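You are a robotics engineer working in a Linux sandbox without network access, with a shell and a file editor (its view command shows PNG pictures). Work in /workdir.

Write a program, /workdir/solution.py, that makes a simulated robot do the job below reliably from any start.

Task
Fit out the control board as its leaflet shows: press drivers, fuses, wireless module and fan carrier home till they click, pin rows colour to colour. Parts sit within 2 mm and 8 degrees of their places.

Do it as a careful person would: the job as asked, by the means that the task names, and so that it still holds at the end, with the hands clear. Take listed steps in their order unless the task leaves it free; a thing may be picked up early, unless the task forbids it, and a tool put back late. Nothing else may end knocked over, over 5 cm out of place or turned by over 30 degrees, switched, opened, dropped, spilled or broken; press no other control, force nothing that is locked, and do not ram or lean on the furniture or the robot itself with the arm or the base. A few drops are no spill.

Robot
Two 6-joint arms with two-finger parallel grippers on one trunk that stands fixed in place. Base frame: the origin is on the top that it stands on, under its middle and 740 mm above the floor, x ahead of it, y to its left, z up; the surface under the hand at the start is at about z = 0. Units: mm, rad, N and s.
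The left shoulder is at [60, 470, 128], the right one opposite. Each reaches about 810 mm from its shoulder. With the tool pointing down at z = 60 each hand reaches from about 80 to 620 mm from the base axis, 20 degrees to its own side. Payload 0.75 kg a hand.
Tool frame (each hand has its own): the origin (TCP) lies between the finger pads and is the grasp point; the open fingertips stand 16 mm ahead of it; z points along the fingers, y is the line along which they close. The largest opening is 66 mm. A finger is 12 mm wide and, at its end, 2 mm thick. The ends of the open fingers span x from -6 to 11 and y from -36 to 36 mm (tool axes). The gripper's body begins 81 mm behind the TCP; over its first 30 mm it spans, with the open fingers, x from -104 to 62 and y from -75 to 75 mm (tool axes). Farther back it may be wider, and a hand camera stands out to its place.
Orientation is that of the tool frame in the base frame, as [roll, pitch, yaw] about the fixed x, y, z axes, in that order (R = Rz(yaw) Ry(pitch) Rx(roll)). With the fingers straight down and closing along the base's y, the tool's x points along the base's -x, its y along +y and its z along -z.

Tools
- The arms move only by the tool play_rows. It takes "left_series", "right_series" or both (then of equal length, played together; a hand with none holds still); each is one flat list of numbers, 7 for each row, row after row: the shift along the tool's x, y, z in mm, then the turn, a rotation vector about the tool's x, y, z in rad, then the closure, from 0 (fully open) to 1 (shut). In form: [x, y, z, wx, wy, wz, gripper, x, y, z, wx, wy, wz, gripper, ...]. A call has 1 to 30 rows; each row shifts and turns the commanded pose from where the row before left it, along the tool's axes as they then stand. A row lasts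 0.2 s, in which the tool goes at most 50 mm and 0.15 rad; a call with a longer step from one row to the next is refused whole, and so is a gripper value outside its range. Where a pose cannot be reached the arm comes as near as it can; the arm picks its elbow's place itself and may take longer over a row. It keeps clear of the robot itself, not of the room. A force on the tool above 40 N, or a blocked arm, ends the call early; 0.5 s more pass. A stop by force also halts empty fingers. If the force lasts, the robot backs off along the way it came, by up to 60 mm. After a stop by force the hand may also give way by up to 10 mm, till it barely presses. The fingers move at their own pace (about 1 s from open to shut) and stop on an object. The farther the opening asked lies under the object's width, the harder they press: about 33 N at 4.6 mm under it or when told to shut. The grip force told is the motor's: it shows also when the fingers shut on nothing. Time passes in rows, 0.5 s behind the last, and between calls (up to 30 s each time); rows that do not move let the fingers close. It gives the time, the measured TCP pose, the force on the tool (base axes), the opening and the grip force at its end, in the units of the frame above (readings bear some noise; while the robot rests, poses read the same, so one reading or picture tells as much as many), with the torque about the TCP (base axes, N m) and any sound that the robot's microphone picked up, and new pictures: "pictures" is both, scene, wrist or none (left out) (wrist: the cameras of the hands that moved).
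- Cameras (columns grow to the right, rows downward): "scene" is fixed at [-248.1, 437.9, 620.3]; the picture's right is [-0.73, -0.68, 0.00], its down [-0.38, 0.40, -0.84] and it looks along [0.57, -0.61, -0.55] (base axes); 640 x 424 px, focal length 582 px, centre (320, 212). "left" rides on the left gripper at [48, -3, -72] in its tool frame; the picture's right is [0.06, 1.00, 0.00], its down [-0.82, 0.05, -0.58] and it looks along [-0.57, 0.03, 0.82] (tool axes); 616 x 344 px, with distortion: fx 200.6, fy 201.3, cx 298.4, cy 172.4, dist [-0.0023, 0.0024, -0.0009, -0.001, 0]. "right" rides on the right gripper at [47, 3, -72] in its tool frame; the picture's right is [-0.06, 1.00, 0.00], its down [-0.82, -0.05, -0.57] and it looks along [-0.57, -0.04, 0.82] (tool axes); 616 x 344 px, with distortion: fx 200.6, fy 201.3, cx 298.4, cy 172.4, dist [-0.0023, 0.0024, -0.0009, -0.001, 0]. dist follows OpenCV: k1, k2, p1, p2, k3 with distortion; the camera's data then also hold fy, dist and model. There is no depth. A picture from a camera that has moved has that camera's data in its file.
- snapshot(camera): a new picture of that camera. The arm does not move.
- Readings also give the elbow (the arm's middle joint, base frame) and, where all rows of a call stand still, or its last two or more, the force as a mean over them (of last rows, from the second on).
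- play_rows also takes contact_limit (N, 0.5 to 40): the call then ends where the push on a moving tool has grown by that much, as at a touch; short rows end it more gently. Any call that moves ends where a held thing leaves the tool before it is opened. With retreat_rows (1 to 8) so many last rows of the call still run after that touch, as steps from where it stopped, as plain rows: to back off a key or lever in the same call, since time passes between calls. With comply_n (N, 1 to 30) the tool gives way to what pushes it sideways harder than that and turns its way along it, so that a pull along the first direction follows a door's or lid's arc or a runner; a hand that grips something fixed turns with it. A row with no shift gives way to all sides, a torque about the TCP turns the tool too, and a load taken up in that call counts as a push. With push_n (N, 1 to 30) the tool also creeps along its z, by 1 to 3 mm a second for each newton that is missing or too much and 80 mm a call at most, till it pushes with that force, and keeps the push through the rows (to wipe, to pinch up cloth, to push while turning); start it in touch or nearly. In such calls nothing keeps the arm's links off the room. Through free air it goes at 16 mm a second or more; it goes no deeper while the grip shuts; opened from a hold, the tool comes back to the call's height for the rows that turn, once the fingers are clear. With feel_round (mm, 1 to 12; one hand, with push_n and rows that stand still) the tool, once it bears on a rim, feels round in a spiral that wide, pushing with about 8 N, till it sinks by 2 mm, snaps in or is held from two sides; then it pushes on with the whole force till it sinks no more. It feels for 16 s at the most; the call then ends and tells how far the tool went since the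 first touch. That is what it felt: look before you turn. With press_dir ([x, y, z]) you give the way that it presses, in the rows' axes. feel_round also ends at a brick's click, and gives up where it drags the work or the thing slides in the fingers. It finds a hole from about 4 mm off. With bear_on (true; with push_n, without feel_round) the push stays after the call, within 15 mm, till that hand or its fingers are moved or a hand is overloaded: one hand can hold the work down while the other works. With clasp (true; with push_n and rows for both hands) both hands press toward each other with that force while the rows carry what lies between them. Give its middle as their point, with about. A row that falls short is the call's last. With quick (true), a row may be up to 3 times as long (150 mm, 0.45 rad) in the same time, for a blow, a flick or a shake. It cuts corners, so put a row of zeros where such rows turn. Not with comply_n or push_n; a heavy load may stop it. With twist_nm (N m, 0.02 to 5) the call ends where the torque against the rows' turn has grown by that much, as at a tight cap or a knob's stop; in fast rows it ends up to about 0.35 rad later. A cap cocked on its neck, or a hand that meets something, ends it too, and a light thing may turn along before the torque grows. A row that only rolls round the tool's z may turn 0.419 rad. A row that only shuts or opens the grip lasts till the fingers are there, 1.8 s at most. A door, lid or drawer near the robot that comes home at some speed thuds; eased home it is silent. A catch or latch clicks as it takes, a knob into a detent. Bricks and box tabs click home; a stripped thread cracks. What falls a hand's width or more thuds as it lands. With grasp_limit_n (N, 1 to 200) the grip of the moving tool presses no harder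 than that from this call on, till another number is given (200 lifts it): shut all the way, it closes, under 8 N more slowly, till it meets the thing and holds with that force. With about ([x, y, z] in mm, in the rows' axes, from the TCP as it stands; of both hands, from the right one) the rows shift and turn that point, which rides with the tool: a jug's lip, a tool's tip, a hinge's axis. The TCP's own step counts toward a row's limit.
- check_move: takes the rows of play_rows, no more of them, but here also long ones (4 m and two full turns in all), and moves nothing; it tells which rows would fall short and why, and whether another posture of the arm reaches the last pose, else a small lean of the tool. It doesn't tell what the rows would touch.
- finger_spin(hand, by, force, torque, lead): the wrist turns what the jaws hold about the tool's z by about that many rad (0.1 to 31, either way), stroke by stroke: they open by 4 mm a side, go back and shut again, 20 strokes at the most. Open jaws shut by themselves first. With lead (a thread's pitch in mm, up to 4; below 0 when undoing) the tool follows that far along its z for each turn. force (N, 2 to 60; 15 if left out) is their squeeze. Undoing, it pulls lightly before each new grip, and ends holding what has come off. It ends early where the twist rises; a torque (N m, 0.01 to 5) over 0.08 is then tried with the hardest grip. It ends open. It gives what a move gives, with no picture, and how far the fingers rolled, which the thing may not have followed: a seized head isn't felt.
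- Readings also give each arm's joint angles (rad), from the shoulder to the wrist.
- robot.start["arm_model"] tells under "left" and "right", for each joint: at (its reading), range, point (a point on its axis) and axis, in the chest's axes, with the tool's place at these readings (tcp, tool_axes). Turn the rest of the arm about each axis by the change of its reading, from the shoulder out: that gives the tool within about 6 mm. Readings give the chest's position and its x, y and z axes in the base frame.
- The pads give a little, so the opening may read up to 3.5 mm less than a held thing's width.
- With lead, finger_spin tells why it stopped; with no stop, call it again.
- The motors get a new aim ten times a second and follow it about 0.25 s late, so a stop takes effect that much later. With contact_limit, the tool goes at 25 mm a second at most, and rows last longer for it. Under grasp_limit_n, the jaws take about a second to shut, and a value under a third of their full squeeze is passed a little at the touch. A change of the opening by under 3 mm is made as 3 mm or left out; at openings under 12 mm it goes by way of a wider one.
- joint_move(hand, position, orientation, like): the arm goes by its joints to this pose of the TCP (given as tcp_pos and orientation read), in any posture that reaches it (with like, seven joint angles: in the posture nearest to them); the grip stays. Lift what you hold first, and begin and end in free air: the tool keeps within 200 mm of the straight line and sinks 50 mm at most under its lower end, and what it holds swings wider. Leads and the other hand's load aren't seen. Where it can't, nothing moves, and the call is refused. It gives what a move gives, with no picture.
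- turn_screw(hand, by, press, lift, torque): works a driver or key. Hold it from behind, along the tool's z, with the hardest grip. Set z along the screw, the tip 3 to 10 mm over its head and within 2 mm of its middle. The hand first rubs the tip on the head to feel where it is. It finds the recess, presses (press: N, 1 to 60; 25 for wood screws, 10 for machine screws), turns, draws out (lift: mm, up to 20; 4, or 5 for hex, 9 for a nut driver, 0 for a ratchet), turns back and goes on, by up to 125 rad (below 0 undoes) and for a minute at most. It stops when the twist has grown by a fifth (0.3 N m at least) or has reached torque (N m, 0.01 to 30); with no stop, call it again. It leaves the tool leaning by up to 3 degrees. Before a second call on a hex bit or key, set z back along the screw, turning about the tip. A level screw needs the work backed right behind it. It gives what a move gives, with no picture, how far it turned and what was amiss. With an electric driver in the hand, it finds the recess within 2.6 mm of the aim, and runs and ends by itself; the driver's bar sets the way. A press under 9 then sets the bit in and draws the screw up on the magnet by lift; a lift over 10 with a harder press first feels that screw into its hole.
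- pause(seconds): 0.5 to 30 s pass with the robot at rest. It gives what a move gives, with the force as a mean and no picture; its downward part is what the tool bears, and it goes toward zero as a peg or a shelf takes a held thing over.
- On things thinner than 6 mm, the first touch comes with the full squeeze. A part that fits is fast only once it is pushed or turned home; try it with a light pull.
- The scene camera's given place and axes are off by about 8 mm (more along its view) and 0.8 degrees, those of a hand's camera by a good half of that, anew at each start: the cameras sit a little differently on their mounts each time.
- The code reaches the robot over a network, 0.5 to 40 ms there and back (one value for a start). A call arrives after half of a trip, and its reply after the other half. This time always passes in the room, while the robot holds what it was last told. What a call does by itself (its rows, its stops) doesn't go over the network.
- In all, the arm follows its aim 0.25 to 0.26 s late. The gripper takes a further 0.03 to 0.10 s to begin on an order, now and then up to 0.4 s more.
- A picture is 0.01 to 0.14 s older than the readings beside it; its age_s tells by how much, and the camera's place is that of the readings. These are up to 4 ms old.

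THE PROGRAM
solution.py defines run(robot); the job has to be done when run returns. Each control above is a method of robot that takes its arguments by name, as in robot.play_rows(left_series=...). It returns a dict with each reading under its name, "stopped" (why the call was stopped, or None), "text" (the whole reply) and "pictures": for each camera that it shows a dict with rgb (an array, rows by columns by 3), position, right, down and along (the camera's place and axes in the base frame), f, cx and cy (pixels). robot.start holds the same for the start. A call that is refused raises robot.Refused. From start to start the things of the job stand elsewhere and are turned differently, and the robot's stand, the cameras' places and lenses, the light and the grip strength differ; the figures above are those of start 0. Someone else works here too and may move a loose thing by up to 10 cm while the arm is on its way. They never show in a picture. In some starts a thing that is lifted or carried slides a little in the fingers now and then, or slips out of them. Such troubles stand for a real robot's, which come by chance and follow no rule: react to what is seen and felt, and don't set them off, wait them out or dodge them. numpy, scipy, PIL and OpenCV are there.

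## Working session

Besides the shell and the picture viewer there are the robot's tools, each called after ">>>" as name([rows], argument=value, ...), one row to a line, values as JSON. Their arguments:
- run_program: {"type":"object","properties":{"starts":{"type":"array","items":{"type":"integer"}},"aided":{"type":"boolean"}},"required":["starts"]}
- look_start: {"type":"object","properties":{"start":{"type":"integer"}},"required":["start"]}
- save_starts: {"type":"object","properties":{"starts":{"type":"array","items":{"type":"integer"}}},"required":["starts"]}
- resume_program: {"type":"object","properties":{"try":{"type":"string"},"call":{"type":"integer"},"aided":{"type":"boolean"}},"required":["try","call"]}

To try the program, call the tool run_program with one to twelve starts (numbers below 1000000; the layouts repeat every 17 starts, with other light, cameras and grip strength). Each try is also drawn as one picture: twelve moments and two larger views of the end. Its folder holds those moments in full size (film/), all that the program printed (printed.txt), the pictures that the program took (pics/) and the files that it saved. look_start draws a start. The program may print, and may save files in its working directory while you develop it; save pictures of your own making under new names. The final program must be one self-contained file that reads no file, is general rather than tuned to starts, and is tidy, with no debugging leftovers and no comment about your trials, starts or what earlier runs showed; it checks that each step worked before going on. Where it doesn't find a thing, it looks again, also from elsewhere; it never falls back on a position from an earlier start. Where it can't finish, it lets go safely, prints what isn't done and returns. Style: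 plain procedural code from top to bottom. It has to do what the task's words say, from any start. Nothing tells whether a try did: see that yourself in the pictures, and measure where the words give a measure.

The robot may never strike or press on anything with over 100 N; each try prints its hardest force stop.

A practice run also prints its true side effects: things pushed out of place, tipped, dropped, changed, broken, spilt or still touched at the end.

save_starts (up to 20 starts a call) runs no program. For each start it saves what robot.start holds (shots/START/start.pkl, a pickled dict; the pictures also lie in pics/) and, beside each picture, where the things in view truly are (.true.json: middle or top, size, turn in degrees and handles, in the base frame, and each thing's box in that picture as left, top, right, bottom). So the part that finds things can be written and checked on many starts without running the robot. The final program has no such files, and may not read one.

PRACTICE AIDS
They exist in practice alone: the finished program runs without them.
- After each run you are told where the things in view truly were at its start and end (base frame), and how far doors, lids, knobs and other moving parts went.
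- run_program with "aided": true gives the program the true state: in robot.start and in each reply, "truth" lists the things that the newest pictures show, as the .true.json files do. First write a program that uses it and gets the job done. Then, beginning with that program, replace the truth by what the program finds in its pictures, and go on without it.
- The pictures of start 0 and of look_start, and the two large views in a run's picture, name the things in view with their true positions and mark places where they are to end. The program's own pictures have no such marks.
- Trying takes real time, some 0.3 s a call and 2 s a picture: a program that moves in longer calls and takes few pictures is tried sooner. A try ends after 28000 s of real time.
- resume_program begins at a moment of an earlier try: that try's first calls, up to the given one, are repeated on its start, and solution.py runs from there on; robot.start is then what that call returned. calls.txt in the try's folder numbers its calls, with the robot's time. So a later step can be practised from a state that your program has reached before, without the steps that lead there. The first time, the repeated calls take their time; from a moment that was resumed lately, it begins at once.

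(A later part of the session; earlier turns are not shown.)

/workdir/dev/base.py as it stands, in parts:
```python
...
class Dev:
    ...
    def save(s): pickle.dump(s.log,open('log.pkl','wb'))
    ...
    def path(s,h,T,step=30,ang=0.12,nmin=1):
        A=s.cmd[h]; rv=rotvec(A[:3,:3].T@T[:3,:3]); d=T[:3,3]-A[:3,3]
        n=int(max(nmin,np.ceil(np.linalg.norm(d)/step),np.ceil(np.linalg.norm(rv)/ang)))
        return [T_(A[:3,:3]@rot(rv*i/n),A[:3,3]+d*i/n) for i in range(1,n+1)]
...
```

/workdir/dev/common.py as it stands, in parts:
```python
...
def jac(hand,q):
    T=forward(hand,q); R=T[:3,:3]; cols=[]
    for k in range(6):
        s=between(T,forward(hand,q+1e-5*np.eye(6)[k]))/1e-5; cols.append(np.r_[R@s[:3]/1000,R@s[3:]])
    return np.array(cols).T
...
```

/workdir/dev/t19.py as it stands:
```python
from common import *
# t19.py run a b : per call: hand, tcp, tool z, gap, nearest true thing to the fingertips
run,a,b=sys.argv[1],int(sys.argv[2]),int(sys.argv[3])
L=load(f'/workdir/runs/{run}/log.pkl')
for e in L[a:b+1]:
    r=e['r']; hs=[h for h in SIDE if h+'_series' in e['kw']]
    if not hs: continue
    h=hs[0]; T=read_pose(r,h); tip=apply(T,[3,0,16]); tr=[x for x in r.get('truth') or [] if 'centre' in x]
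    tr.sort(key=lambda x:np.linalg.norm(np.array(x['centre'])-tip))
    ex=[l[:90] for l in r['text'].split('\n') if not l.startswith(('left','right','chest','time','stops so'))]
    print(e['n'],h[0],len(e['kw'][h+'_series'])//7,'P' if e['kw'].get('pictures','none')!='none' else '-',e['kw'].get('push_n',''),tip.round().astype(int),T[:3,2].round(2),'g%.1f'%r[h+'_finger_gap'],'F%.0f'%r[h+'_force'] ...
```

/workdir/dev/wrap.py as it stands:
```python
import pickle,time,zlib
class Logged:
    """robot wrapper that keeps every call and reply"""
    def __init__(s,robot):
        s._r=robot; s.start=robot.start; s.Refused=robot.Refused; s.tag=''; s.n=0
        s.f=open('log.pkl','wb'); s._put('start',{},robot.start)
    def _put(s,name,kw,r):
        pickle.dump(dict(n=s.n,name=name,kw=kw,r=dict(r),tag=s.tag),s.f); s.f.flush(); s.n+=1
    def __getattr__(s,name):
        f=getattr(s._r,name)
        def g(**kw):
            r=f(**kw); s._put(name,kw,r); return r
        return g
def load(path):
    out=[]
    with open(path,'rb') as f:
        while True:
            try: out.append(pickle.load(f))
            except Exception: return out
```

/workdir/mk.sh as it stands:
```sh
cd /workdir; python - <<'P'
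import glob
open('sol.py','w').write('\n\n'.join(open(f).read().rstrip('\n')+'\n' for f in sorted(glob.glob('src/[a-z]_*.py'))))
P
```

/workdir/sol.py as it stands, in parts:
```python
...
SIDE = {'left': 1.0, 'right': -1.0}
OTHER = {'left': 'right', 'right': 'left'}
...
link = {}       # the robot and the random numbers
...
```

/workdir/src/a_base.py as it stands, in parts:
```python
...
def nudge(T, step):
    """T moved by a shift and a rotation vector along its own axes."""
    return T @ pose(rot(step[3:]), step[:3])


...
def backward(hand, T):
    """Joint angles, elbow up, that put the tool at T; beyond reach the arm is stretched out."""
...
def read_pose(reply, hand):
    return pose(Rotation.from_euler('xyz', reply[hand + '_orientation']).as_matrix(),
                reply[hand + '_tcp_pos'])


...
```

```bash
cd /workdir; awk '/== driver Z 0/{p=1} /== driver Z 2/{exit} p' runs/018_start0/printed.txt | cut -c1-200
```

```text
== driver Z 0 call 85 cpu 32
   grip left pass 1 7.0 5 [-0.   -0.02 -1.  ] [335. 101.  27.]
   relocate driver Z [ 0.1 -0.3 -1.   2.1  1.2 -0.2] 0.51
   grip left pass 1 7.1 5 [ 0.    0.02 -1.  ] [335. 101.  28.]
   relocate driver Z [ 0.4  0.5  0.3 -0.4 -0.6 -0.3] 0.51
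   grip left pass 1 7.0 5 [ 0.    0.01 -1.  ] [335. 100.  27.]
   at [-0.5  -0.96  0.1   0.01 -0.01  0.  ] [-6.1  9.4 -0.3]
   gap left 14.1 15.3 32.8 [-5.9  8.2 -0.8]
   meet [190.   0. 200.] [-0.51 -0.83  0.23] [ 0.51  0.83 -0.24] [ 0.92  0.45  1.96  1.89  1.54 -0.52] [ 1.52 -0.04  2.26 -2.19  0.61 -0.33]
   load left [-1.6  1.4  1. ] [ -8.9 -14.8  -3.4] [ 1.8  -0.32] flipped [-132.08   -0.41] gap 14.1
   load left [ 0.3 -1.5 -1.9] [-2.7  3.3  6.4] [73.5  -0.27] flipped [-17.79  -0.32] gap 14.1
   load left [ 1.9  1.7 -8.5] [-1.2  2.7  4.5] [357.41  -0.13] flipped [138.41  -0.24] gap 14.1
   at [-0.39 -0.3   0.11  0.   -0.   -0.  ] [-1.5 -9.8  1.2]
   gap right 20.2 14.9 33.1 [-1.4 -8.  -0.3]
driver Z: the grip missed
   set down left [175. -15.  17.] [-0.15 -0.21 -0.97]
   relocate driver Z [  0.5  12.6   0.1   1.4  -1.5 -18.3] 0.62
== driver Z 1 call 116 cpu 34
   grip left pass 0 2.0 5 [-0.02 -0.01 -1.  ] [178.  -2.  27.]
   relocate driver Z [ 0.8 -1.8  0.3  1.  -1.8 -0.2] 0.56
   grip left pass 0 2.1 5 [ 0.01  0.   -1.  ] [178.  -4.  27.]
   relocate driver Z [ 0.1  0.3 -0.6 -1.1  0.4  0. ] 0.57
   grip left pass 0 2.0 5 [ 0.  0. -1.] [178.  -3.  27.]
   at [-0.5   1.02 -0.79 -0.    0.   -0.  ] [0.6 2.1 2.6]
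   gap left 19.1 20.3 32.5 [ 0.4 -1.7  5.8]
   meet [190.   0. 200.] [ 0.51 -0.83 -0.23] [-0.5   0.82  0.26] [ 1.53  0.01  2.22 -2.32  0.62 -0.33] [ 0.87  0.46  1.98  1.98  1.58 -0.51]
   load left [-0.   0.  -0.1] [-0.2  0.1 -0.2] [794.26   0.37] flipped [352.91   0.16] gap 19.1
   load left [ 2.6 -0.5  1. ] [ 0.1  0.2 -0.2] [403.32   0.1 ] flipped [ 9.14 -0.08] gap 19.1
   load left [-0.7  0.5  0.7] [ 0.2 -0.7 -0.6] [338.45   0.02] flipped [158.05  -0.07] gap 19.1
   at [-0.28 -0.46  0.16  0.    0.    0.  ] [-1.4 -5.3 -4.7]
   gap right 9.3 11.2 32.9 [ 1.8  0.  -0.2]
   load right [ 2.4 -2.6  2.3] [  0.8 -16.6   3.5] [122.31   0.21] flipped [110.64   0.18] gap 9.3
   board [ 0.09  0.21 -0.21  0.16  0.24  0.2 ]
   board [-0.04  0.2  -0.27  0.17  0.14  0.16]
   over [ 0.24  0.47  9.43  0.52 -0.31 -0.44]
   push 12 ['ch: [0.1, 0.7, -0.6]'] [-11.8 -13.7  14.6] 9.3
   now [ 0.33  1.15  8.88  0.41 -0.09 -1.04]
   push 20 [] [ -8.8 -11.5  21.7] 9.5
   now [ 0.77  2.43  8.15  0.52 -0.2  -1.24]
   load right [-1.8  2.6 -0.4] [ 1.1 18.7  2.8] [400.5    0.21] flipped [308.63   0.17] gap 9.3
   board [ 0.07  0.17 -0.53  0.06  0.14  0.04]
   board [ 0.2   0.15 -0.51  0.08  0.16 -0.01]
   over [ 0.96 -0.15  5.98 -0.48  0.55  0.17]
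   push 12 ['ch: [0.6, 0.4, -0.2]'] [-3.1 -1.5 13.3] 9.3
   now [ 1.3   0.03  5.91 -0.8   0.93  1.3 ]
   push 20 [] [-5.3 -4.8 27.1] 9.3
   now [ 1.94  0.69  5.7  -0.56  0.83  0.56]
driver Z: the right hand did not get there
   set down right [175. -15.   6.] [ 0.06  0.03 -1.  ]
right hand: the right hand did not get there
```

```bash
cd /workdir; cat > dev/t20.py <<'P'
from common import *
# t20.py run n... : full reply of calls
L=load(f'/workdir/runs/{sys.argv[1]}/log.pkl')
for n in map(int,sys.argv[2:]):
    e=L[n]; print('---',n,{k:(np.round(np.reshape(v,(-1,7)),2) if 'series' in k and len(v)<60 else len(v)//7 if 'series' in k else v) for k,v in e['kw'].items()})
    h='left' if 'left_series' in e['kw'] else 'right'
    print('\n'.join(l for l in e['r']['text'].split('\n') if not l.startswith((OTHER[h]+'_','chest',OTHER[h]+' joints'))))
P
python dev/t20.py 018_start0 114 115 174 175; python dev/t20.py 018_start3 489 490 491 | grep -v "^ \[\|moment\|elbow"
```

```text
--- 114 {'left_series': array([[-0.  ,  0.  ,  0.  ,  0.  , -0.  ,  0.  ,  0.65]]), 'pictures': 'none'}
time: 287.8
left_tcp_pos: [177.2, -15.2, 12.8]
left_orientation: [-2.932, -0.096, -3.04]
left_force: [-1.0, -9.8, 17.9]
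left_mean force: [-0.06, -9.72, 19.18]
left_moment: [0.1, 0.23, 0.11]
left_finger_gap: 21.4
left_gripper_force: 0.0
left_joint angles: [1.281, 0.525, 0.0, 1.573, 0.175, 0.864, 1.288]
left_elbow: [118.0, 277.0, 358.0]
left joints allow a turn about the tool's z of: [4.363, -1.745]
--- 115 {'left_series': array([[ -1.91,   0.92,  -9.92,   0.  ,  -0.01,  -0.01,   0.65],
       [ -1.95,   1.1 ,  -9.86,   0.  ,  -0.01,  -0.01,   0.65],
       [ -1.09,  -2.29, -10.36,   0.01,  -0.  ,  -0.  ,   0.65],
       [ -1.08,  -2.12, -10.41,   0.01,  -0.  ,  -0.  ,   0.65],
       [  0.  ,   0.  ,   0.  ,   0.  ,   0.  ,   0.  ,   0.65]]), 'pictures': 'wrist'}
time: 289.3
left_tcp_pos: [186.3, 6.7, 15.1]
left_orientation: [-3.007, -0.085, -3.03]
left_force: [0.3, -4.4, -6.3]
left_moment: [-0.27, -0.06, 0.05]
left_finger_gap: 23.2
left_gripper_force: 0.1
left_joint angles: [1.258, 0.504, 0.0, 1.59, 0.138, 0.937, 1.3]
left_elbow: [120.9, 281.9, 361.8]
left joints allow a turn about the tool's z of: [4.363, -1.745]
--- 174 {'right_series': 13, 'pictures': 'wrist'}
time: 460.8
right_tcp_pos: [202.4, -19.5, 59.0]
right_orientation: [2.407, -0.503, 3.084]
right_force: [3.0, 1.1, 3.8]
right_moment: [0.01, 0.14, 0.27]
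right_finger_gap: 9.3
right_gripper_force: 32.7
right_joint angles: [0.988, 0.332, 0.0, 1.984, 1.262, 0.745, 0.288]
right_elbow: [145.1, -340.9, 392.1]
right joints allow a turn about the tool's z of: [2.793, -3.316]
--- 175 {'right_series': 11, 'pictures': 'none'}
time: 463.7
right_tcp_pos: [178.4, -20.4, 49.5]
right_orientation: [3.129, 0.045, 2.655]
right_force: [-3.1, -14.2, -1.5]
right_moment: [0.31, 0.01, 0.04]
right_finger_gap: 9.3
right_gripper_force: 32.8
right_joint angles: [1.333, 0.471, 0.0, 1.508, -0.051, 1.161, 1.838]
right_elbow: [104.8, -286.0, 368.0]
right joints allow a turn about the tool's z of: [1.222, -4.887]
--- 489 {'right_series': 27, 'pictures': 'wrist'}
time: 1304.0
right_tcp_pos: [366.2, 3.7, 87.5]
right_orientation: [-2.882, -0.349, 2.131]
right_force: [-8.2, -11.6, -0.8]
right_finger_gap: 35.1
right_gripper_force: 0.0
right_joint angles: [0.857, 1.086, 0.0, 0.307, 0.424, 1.883, 1.925]
right hand out of reach, approached as far as the arm can: row 26 (row 26: the arm is stretched; short by 3.0 mm and 0.0 rad)
right joints allow a turn about the tool's z of: [1.047, -4.887]
stops so far: 1, the hardest at 49 N
--- 490 {'right_series': 15, 'pictures': 'wrist'}
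time: 1307.8
right_tcp_pos: [343.3, 19.0, 43.9]
right_orientation: [2.962, -0.021, -2.402]
right_force: [14.0, 20.1, -0.2]
right_finger_gap: 30.1
right_gripper_force: 0.1
right_joint angles: [0.983, 0.838, 0.0, 0.88, 0.182, 1.405, 0.215]
right joints allow a turn about the tool's z of: [2.793, -3.142]
stops so far: 1, the hardest at 49 N
--- 491 {'right_series': 12, 'pictures': 'none'}
time: 1310.8
right_tcp_pos: [200.0, -323.6, 202.0]
right_orientation: [3.063, 0.011, -3.115]
right_force: [5.4, 7.2, 3.0]
right_finger_gap: 30.1
right_gripper_force: 0.0
right_joint angles: [0.757, -0.562, 0.0, 2.175, 0.051, 1.47, 0.726]
right joints allow a turn about the tool's z of: [2.269, -3.665]
stops so far: 1, the hardest at 49 N
```

```bash
cd /workdir; cat > dev/t21.py <<'P'
from common import *
rows=[]
for run in ['018_start%d'%s for s in(0,3,6,7,14,16)]:
    L=load(f'/workdir/runs/{run}/log.pkl'); aim={h:read_pose(L[0]['r'],h) for h in SIDE}; ok={h:True for h in SIDE}
    for e in L[1:]:
        r=e['r']
        for h in SIDE:
            if h+'_series' in e['kw']:
                for row in np.reshape(e['kw'][h+'_series'],(-1,7)): aim[h]=nudge(aim[h],row[:6])
                if r['stopped'] or 'push_n' in e['kw'] or 'out of reach' in r['text']: ok[h]=False
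                if ok[h]:
                    q=backward(h,read_pose(r,h)); a=backward(h,aim[h])
                    tau=jac(h,q).T@np.r_[r[h+'_force'],r[h+'_moment']]
                    rows.append(np.r_[a-q,tau,int(run[9:]),SIDE[h],q])
    del L
rows=np.array(rows); np.save('v/k.npy',rows); print(len(rows))
for k in range(6):
    d,t=rows[:,k]*1000,rows[:,6+k]
    c=np.polyfit(t,d,1); print(k,'mrad/Nm',c.round(2),'sd',d.std().round(2),'res',(d-np.polyval(c,t)).std().round(2),'range',d.min().round(),d.max().round(), 'max res',np.abs(d-np.polyval(c,t)).max().round(1))
    for s in np.unique(rows[:,12]):
        for h in(1,-1):
            m=(rows[:,12]==s)&(rows[:,13]==h); c=np.polyfit(t[m],d[m],1); print('    ',c.round(1),(d[m]-np.polyval(c,t[m])).std().round(1),end='')
    print()
P
python dev/t21.py
```

```text
1072
0 mrad/Nm [-1.84  2.49] sd 6.68 res 6.54 range -32.0 25.0 max res 26.4
     [-0.8  7.1] 6.4     [-1.3  1.5] 2.8     [-1.5  1.5] 5.8     [-1.2  2.7] 3.6     [-2.8  0.2] 6.7     [-1.2  0.2] 3.5     [-1.2  7. ] 4.8     [0.2 0.7] 2.7     [-1.9  0.1] 6.5     [-3.6  3.5] 6.5     [-1.4 -2.9] 4.4     [-2.2 -0.7] 2.8
1 mrad/Nm [ -3.23 -14.92] sd 21.19 res 20.16 range -87.0 28.0 max res 76.8
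     [ -3.6 -17.2] 16.7     [-4.1  4.6] 10.0     [ -2.9 -19.3] 22.7     [-4.7  6.4] 12.1     [ -2.8 -28.2] 19.0     [-1.6  6.8] 10.6     [ -2.4 -12. ] 16.8     [-1.7  4.3] 10.9     [ -2.4 -22.4] 18.5     [-1.9 -3.8] 13.1     [ -2.9 -10.4] 16.3     [-3.   2.4] 11.2
2 mrad/Nm [-1.72  4.31] sd 11.49 res 10.09 range -36.0 88.0 max res 83.5
     [-1.7 10.5] 10.5     [-2.6  1. ] 3.7     [-0.8 10.6] 12.4     [-2.1 -2.5] 3.2     [-1.7  3.8] 8.6     [-2.3 -3.5] 4.1     [-1.9  2.8] 7.6     [-2.3  2.3] 4.3     [-1.7  2.3] 10.3     [-2.3 -1. ] 5.1     [-1.7  0.8] 10.0     [-2.6  2.9] 5.4
3 mrad/Nm [-7.11  0.63] sd 9.11 res 8.81 range -31.0 29.0 max res 30.8
     [-6.1  1.4] 6.3     [-9.2  3.3] 5.6     [-3.6  0.5] 8.9     [-8.1 -0.1] 6.0     [-7.5 -7.1] 9.2     [-10.7   3. ] 4.2     [-3.7  1. ] 5.8     [-6.1  3.8] 3.8     [-4.8  9.1] 7.4     [-15.1   5.7] 5.8     [-8.2 -2. ] 8.5     [-12.3   6.3] 6.0
4 mrad/Nm [-0.77  0.11] sd 7.97 res 7.83 range -34.0 25.0 max res 35.5
     [-1.6 -2.5] 7.5     [ 0.6 -1.1] 5.0     [-1.2 -2.6] 9.4     [-0.2  0.2] 5.1     [-0.8  2.2] 7.1     [0.4 2.1] 6.2     [-0.4  0.8] 7.1     [ 0.9 -2.1] 5.6     [-1.   1.6] 8.0     [ 0.7 -4.1] 5.9     [-1.4  2.9] 7.4     [ 0.6 -1.1] 7.2
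5 mrad/Nm [-32.8   -0.76] sd 7.45 res 7.31 range -27.0 26.0 max res 26.5
     [-51.    0.9] 5.7     [-15.   -2.5] 5.7     [-43.2  -4.8] 7.5     [-19.8   0.5] 7.2     [-22.9   4.3] 7.4     [-29.6  -1.1] 4.9     [-37.8  -1. ] 5.5     [-59.8  -4.2] 4.3     [-40.5  -2.5] 7.8     [-10.6  -1.7] 6.1     [-15.2  -1.6] 7.1     [-24.2  -3.9] 7.8
```

```bash
cd /workdir; cat > dev/t21.py <<'P'
from common import *
rows=[]
for run in ['018_start%d'%s for s in(0,3,6,7,14,16)]:
    L=load(f'/workdir/runs/{run}/log.pkl'); last={}; aim={h:read_pose(L[0]['r'],h) for h in SIDE}
    for e in L[1:]:
        r=e['r']
        for h in SIDE:
            if h+'_series' in e['kw']:
                S=np.reshape(e['kw'][h+'_series'],(-1,7))
                for row in S: aim[h]=nudge(aim[h],row[:6])
                bad=r['stopped'] or 'push_n' in e['kw'] or 'out of reach' in r['text']
                if bad: aim[h]=read_pose(r,h); last.pop(h,None)
                q=backward(h,read_pose(r,h)); a=backward(h,aim[h])
                tau=jac(h,q).T@np.r_[r[h+'_force'],r[h+'_moment']]
                now=np.r_[a-q,tau]
                if h in last and not bad: rows.append(np.r_[now-last[h],np.linalg.norm(S[:,:3],axis=1).sum(),now,len(S)])
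                last[h]=now
    del L
rows=np.array(rows); np.save('v/k.npy',rows); print(len(rows))
for lo,hi in((0,10),(10,60),(60,2000)):
  m=(rows[:,12]>=lo)&(rows[:,12]<hi); print(lo,hi,m.sum())
  for k in range(6):
    d,t=rows[m,k]*1000,rows[m,6+k]
    c=np.polyfit(t,d,1); print(k,'mrad/Nm',c.round(2),'sd',d.std().round(2),'res',(d-np.polyval(c,t)).std().round(2),'range',d.min().round(),d.max().round(), 'max res',np.abs(d-np.polyval(c,t)).max().round(1),'sd tau',t.std().round(2))
P
python dev/t21.py
```

```text
2496
0 10 902
0 mrad/Nm [-1.68 -0.03] sd 2.64 res 2.47 range -12.0 12.0 max res 10.5 sd tau 0.54
1 mrad/Nm [-0.21 -0.44] sd 3.75 res 3.73 range -46.0 24.0 max res 45.4 sd tau 1.72
2 mrad/Nm [-1.69 -0.07] sd 6.05 res 4.21 range -22.0 25.0 max res 32.8 sd tau 2.57
3 mrad/Nm [-4.24 -0.2 ] sd 4.12 res 3.96 range -15.0 18.0 max res 18.3 sd tau 0.26
4 mrad/Nm [0.44 0.8 ] sd 5.03 res 5.0 range -16.0 21.0 max res 22.0 sd tau 1.18
5 mrad/Nm [-17.35   0.17] sd 4.9 res 4.81 range -20.0 18.0 max res 18.5 sd tau 0.06
10 60 663
0 mrad/Nm [-2.16 -0.45] sd 4.35 res 4.08 range -31.0 14.0 max res 22.6 sd tau 0.7
1 mrad/Nm [-4.07 -3.75] sd 22.33 res 18.77 range -86.0 50.0 max res 72.6 sd tau 2.97
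2 mrad/Nm [-2.09 -0.46] sd 11.0 res 7.95 range -86.0 47.0 max res 94.7 sd tau 3.64
3 mrad/Nm [-6.19 -0.3 ] sd 5.98 res 5.7 range -52.0 19.0 max res 39.4 sd tau 0.29
4 mrad/Nm [0.22 0.87] sd 8.99 res 8.97 range -23.0 127.0 max res 126.9 sd tau 2.18
5 mrad/Nm [-17.43   1.05] sd 7.17 res 7.1 range -24.0 62.0 max res 61.7 sd tau 0.06
60 2000 931
0 mrad/Nm [-1.36  0.3 ] sd 7.71 res 7.56 range -30.0 44.0 max res 37.1 sd tau 1.14
1 mrad/Nm [-3.76  2.66] sd 21.99 res 20.73 range -51.0 61.0 max res 53.6 sd tau 1.95
2 mrad/Nm [-1.66  0.16] sd 14.28 res 11.26 range -80.0 93.0 max res 87.9 sd tau 5.28
3 mrad/Nm [-8.3   0.36] sd 8.73 res 7.6 range -26.0 29.0 max res 29.4 sd tau 0.52
4 mrad/Nm [-1.13 -0.6 ] sd 10.47 res 9.79 range -44.0 39.0 max res 35.4 sd tau 3.29
5 mrad/Nm [-66.93  -1.19] sd 11.93 res 11.16 range -46.0 42.0 max res 46.1 sd tau 0.06
```

```bash
cd /workdir; p() { awk "/== $2/{p=1} /== $3/{exit} p" runs/018_start$1/printed.txt | grep -v "^   [a-z0-9].* q " | cut -c1-150; }; p 3 "driver X 0" "driver X 1"; python dev/t19.py 018_start3 23 38 | cut -c1-130; p 3 "10 A fuse 0" "10 A fuse 1"; python dev/t19.py 018_start3 201 217 | cut -c1-130; p 3 "driver Y 0" "driver Y 1"; python dev/t19.py 018_start3 88 90 | cut -c1-130
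```

```text
== driver X 0 call 22 cpu 27
   grip left pass 0 2.0 5 [-0.01 -0.01 -1.  ] [140.  60.  20.]
   relocate driver X [ 1.4  0.2  1.   9.2 -1.5 -6.9] 0.58
   grip left pass 0 2.3 5 [-0.09 -0.09 -0.99] [140.  60.  20.]
   relocate driver X [-1.2 -1.  -0.5 -7.1  2.3  9.5] 0.64
   grip left pass 0 2.4 5 [ 0.02  0.02 -1.  ] [140.  60.  21.]
   at [ 0.57 -0.37  0.18 -0.    0.   -0.  ] [ 0.3 -1.8  4.8]
   gap left 19.2 20.3 29.2 [-0.8  2.7  4.4]
   meet [175.   0.  60.] [-0.28 -0.77 -0.58] [-0.27  0.76 -0.58] [1.04 0.29 2.08 1.59 0.62 1.62] [ 1.02  0.26  2.1   1.55  0.63 -0.02]
   load left [-0.7  0.2  0.7] [-1.6  2.8  0.2] [940.9    0.55] flipped [810.49   0.44] gap 19.2
   load left [-2.3 -1.1  0.8] [1.  0.  0.6] [935.91   0.43] flipped [879.65   0.41] gap 19.2
   load left [ 0.8 -0.3  0.3] [-0.5  0.5 -0.1] [1235.31    0.42] flipped [1084.03    0.39] gap 19.2
   at [-0.75  0.02  0.02 -0.01  0.   -0.  ] [-4.2 -8.4  1.7]
   gap right 14.2 11.2 28.8 [-4.5 -7.1  1.2]
driver X: the grip missed
   set down left [178.   5.   9.] [ 0.06  0.06 -1.  ]
   relocate driver X [ 1.5 -0.5  2.3 -0.1  0.8  0.2] 0.64
23 l 25 P  [142  54  65] [-0.04 -0.04 -1.  ] g30.0 F-1 [('blue motor driver', [152, 54, 7], -49, 101)]
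24 l 3 P  [147  51  37] [-0.11 -0.15 -0.98] g30.0 F5 [('blue motor driver', [152, 54, 7], -49, 101)]
25 l 3 -  [142  50  33] [-0.01 -0.04 -1.  ] g30.0 F-1 [('blue motor driver', [152, 54, 7], -49, 101)]
26 l 5 -  [143  52   6] [-0.01 -0.03 -1.  ] g30.0 F3 [('blue motor driver', [152, 54, 7], -49, 101)]
27 l 1 -  [143  51   5] [-0.01 -0.03 -1.  ] g30.0 F5 [('blue motor driver', [152, 54, 7], -49, 101)]
28 l 1 -  [143  52   5] [-0.01 -0.03 -1.  ] g19.2 F4 [('blue motor driver', [152, 54, 7], -55, 97)]
29 l 6 -  [142  52  46] [-0.02 -0.02 -1.  ] g19.2 F-7 [('blue motor driver', [153, 55, 49], -57, 97)]
30 l 30 -  [98 80 91] [-0.43 -0.51 -0.74] g19.2 F-2 [('blue motor driver', [95, 90, 89], 55, 86)]
31 l 20 P  [192  -5  62] [-0.21 -0.79 -0.57] g19.2 F2 [('blue motor driver', [183, -6, 65], 65, 51)]
32 r 11 P  [207 -41 100] [-0.22  0.76 -0.61] g21.2 F1 [('blue motor driver', [184, -6, 65], 65, 51)]
33 r 5 P  [198 -18  78] [-0.21  0.75 -0.62] g21.2 F2 [('blue motor driver', [184, -7, 65], 65, 51)]
34 r 4 -  [195  -6  68] [-0.21  0.75 -0.62] g21.2 F2 [('blue motor driver', [184, -7, 65], 65, 51)]
35 r 1 -  [196  -5  67] [-0.21  0.75 -0.63] g14.2 F1 [('blue motor driver', [184, -7, 65], 65, 51)]
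36 r 1 -  [196  -5  68] [-0.21  0.75 -0.63] g20.2 F1 [('blue motor driver', [184, -7, 65], 65, 51)]
37 r 5 -  [207 -36  95] [-0.21  0.75 -0.63] g20.2 F-4 [('blue motor driver', [184, -7, 65], 65, 51)]
38 r 11 -  [ 196 -319  185] [ 0.01  0.09 -1.  ] g20.2 F3 [('fan carrier', [387, -164, 24], -73, 0)]
== 10 A fuse 0 call 199 cpu 57
   grip left pass 1 1.0 5 [ 0.    0.01 -1.  ] [198. 171.  18.]
   relocate 10 A fuse [-0.5  0.3 -0.1  0.3 -0.7 -0.5] 0.72
   grip left pass 1 1.0 5 [-0. -0. -1.] [198. 170.  17.]
   relocate 10 A fuse [-0.6  0.1 -0.4  0.1  0.4 -1.2] 0.61
   grip left pass 1 1.1 5 [-0.01 -0.02 -1.  ] [198. 171.  17.]
   at [-0.16  0.79 -0.3   0.01 -0.    0.  ] [ 0.  -2.2 15.1]
   gap left 18.0 19 28.7 [ 0.4  3.6 16.8]
   meet [175.   0.  60.] [-0.3  -0.71 -0.64] [-0.3   0.71 -0.64] [1.04 0.28 2.01 1.35 0.65 1.84] [1.03 0.27 2.03 1.36 0.64 0.17]
   load left [ 0.9  0.  -1.7] [ 0.4  3.3 -0.4] [709.1    0.63] flipped [698.94   0.64] gap 17.9
   load left [-0.8  0.9  0.8] [ 0.6 -1.6 -0.3] [776.31   0.62] flipped [774.88   0.63] gap 17.9
   load left [1.1 0.8 0.1] [0.7 0.6 1. ] [753.88   0.53] flipped [751.54   0.52] gap 17.9
   at [-0.6   0.25  0.53  0.01  0.   -0.  ] [-6.  -6.3  1.3]
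   gap right 7.2 4.85 29.3 [-4.1 -4.7  1.8]
10 A fuse: the grip missed
   set down left [176.   3.   2.] [-0.01  0.04 -1.  ]
   relocate 10 A fuse [ 1.2 -0.8 -0.3  0.1 -5.9  2.5] 0.71
201 l 26 P  [200 163  66] [-0.02 -0.04 -1.  ] g28.2 F0 [('red fuse', [206, 170, 3], 74, 90)]
202 l 2 P  [201 164  29] [-0.02 -0.05 -1.  ] g28.2 F6 [('red fuse', [206, 170, 3], 74, 90)]
203 l 5 -  [202 163   1] [-0.02 -0.07 -1.  ] g28.5 F15 [('red fuse', [206, 170, 3], 74, 90)]
204 l 1 -  [203 167   1] [-0.03 -0.06 -1.  ] g18.0 F17 [('red fuse', [207, 173, 3], 75, 90)]
205 l 6 -  [202 166  43] [-0.03 -0.07 -1.  ] g17.9 F-8 [('red fuse', [207, 173, 44], 75, 90)]
206 l 30 -  [167  28  62] [-0.31 -0.61 -0.73] g17.9 F2 [('red fuse', [163, 34, 59], -54, 54)]
207 l 10 P  [194  -5  66] [-0.25 -0.74 -0.63] g17.9 F2 [('red fuse', [185, -2, 63], 1, 50)]
208 r 10 P  [207 -31 101] [-0.26  0.71 -0.66] g15.3 F1 [('red fuse', [186, -2, 63], 1, 50)]
209 r 4 P  [200 -12  79] [-0.25  0.72 -0.64] g15.3 F2 [('red fuse', [186, -2, 64], 1, 50)]
210 r 4 -  [193   0  68] [-0.24  0.71 -0.66] g15.3 F2 [('red fuse', [186, -3, 64], 1, 50)]
211 r 1 -  [193   1  69] [-0.24  0.71 -0.66] g15.3 F0 [('red fuse', [186, -3, 64], 1, 50)]
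212 r 1 -  [193   0  69] [-0.24  0.71 -0.66] g15.3 F1 [('red fuse', [186, -3, 64], 1, 50)]
213 r 1 -  [195   2  70] [-0.24  0.71 -0.66] g7.2 F2 [('red fuse', [187, -2, 64], 1, 48)]
214 r 1 -  [195   2  70] [-0.24  0.71 -0.66] g13.1 F1 [('red fuse', [187, -2, 64], 1, 48)]
215 r 5 -  [208 -29  98] [-0.25  0.71 -0.66] g13.1 F-5 [('red fuse', [188, -2, 64], 1, 48)]
216 r 10 -  [ 197 -320  185] [ 0.01  0.09 -1.  ] g13.1 F2 [('gold motor driver', [300, -227, 25], -90, 0)]
217 l 11 -  [177  -9  36] [-0.04 -0.   -1.  ] g17.9 F-2 [('red fuse', [185, -2, 39], -29, 89)]
== driver Y 0 call 87 cpu 41
   grip left pass 0 2.0 5 [ 0.02 -0.01 -1.  ] [401.   9.  20.]
   relocate driver Y [ 1.7 -1.   1.5  7.1 -1.3 -7.8] 0.61
   grip left pass 0 2.3 5 [ 0.14 -0.06 -0.99] [402.  10.  21.]
   relocate driver Y [-1.9  0.7 -0.5 -2.7  2.7 13.5] 0.61
driver Y: no way to grip it
88 r 24 -  [ 198 -321  184] [ 0.01  0.08 -1.  ] g19.2 F3 [('blue motor driver', [299, -125, 26], -90, 0)]
89 l 16 P  [408   5  78] [-0.   -0.08 -1.  ] g31.2 F-4 [('blue motor driver', [413, 16, 7], 66, 101)]
90 l 3 P  [405  10  25] [ 0.11 -0.1  -0.99] g31.2 F-0 [('blue motor driver', [413, 16, 7], 66, 101)]
```

```bash
cd /workdir; cp -r src src_018; cat > dev/cases.py <<'P'
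"""record the vision calls of a run (live or replayed) as cases"""
import sys; sys.path[:0]=['/workdir','/workdir/dev']
import sol,pickle,copy,numpy as np
def install(R,path):
    f=open(path,'wb'); vf=sol.view_from
    def view_from(reply,hand):
        v=vf(reply,hand); v['n']=R.n-1; return v
    sol.view_from=view_from
    def strip(a):
        if isinstance(a,dict) and 'rgb' in a: return {'VIEW':a['n'],'hand':a['hand']}
        if isinstance(a,list): return [strip(b) for b in a]
        return a
    def wrap(name):
        g=getattr(sol,name)
        def h(*a,**k):
            case=copy.deepcopy(dict(fn=name,n=R.n-1,args=[strip(b) for b in a],kw=k,arms=sol.arms,things=sol.things))
            if name in('find_loose_things',): case['clutter']=sol.link['clutter'].astype(np.uint8)
            try: return g(*a,**k)
            finally:
                case['after']=copy.deepcopy((sol.arms,sol.things)); pickle.dump(case,f); f.flush()
        setattr(sol,name,h)
    for name in('relocate','see_load','see_board','find_loose_things','close_on'):
        if hasattr(sol,name): wrap(name)
P
cat > dev/replay.py <<'P'
import sys; sys.path[:0]=['/workdir','/workdir/dev']
import sol,cases,numpy as np
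from wrap import load
run=sys.argv[1]; L=load(f'/workdir/runs/{run}/log.pkl')
class R:
    n=1; start=L[0]['r']; Refused=KeyError
    def call(s,**kw):
        e=L[s.n]; s.n+=1
        for k in kw:
            if 'series' in k and (k not in e['kw'] or len(kw[k])!=len(e['kw'][k])): print('DIVERGED',s.n,file=sys.stderr); sys.exit()
        return e['r']
    play_rows=snapshot=call
r=R(); cases.install(r,f'/workdir/runs/{run}/cases.pkl'); sol.link['hook']=lambda *a:0; sol.run(r); print(run,'ok',r.n,len(L),file=sys.stderr)
P
sh mk.sh; for s in 0 3 6 7 14 16; do echo $s; done | OMP_NUM_THREADS=1 xargs -P2 -I{} sh -c 'python dev/replay.py 018_start{} >/dev/null'
```

```text
018_start0 ok 417 417
018_start3 ok 563 563
018_start7 ok 465 465
018_start6 ok 438 438
018_start14 ok 376 376
018_start16 ok 383 383
```

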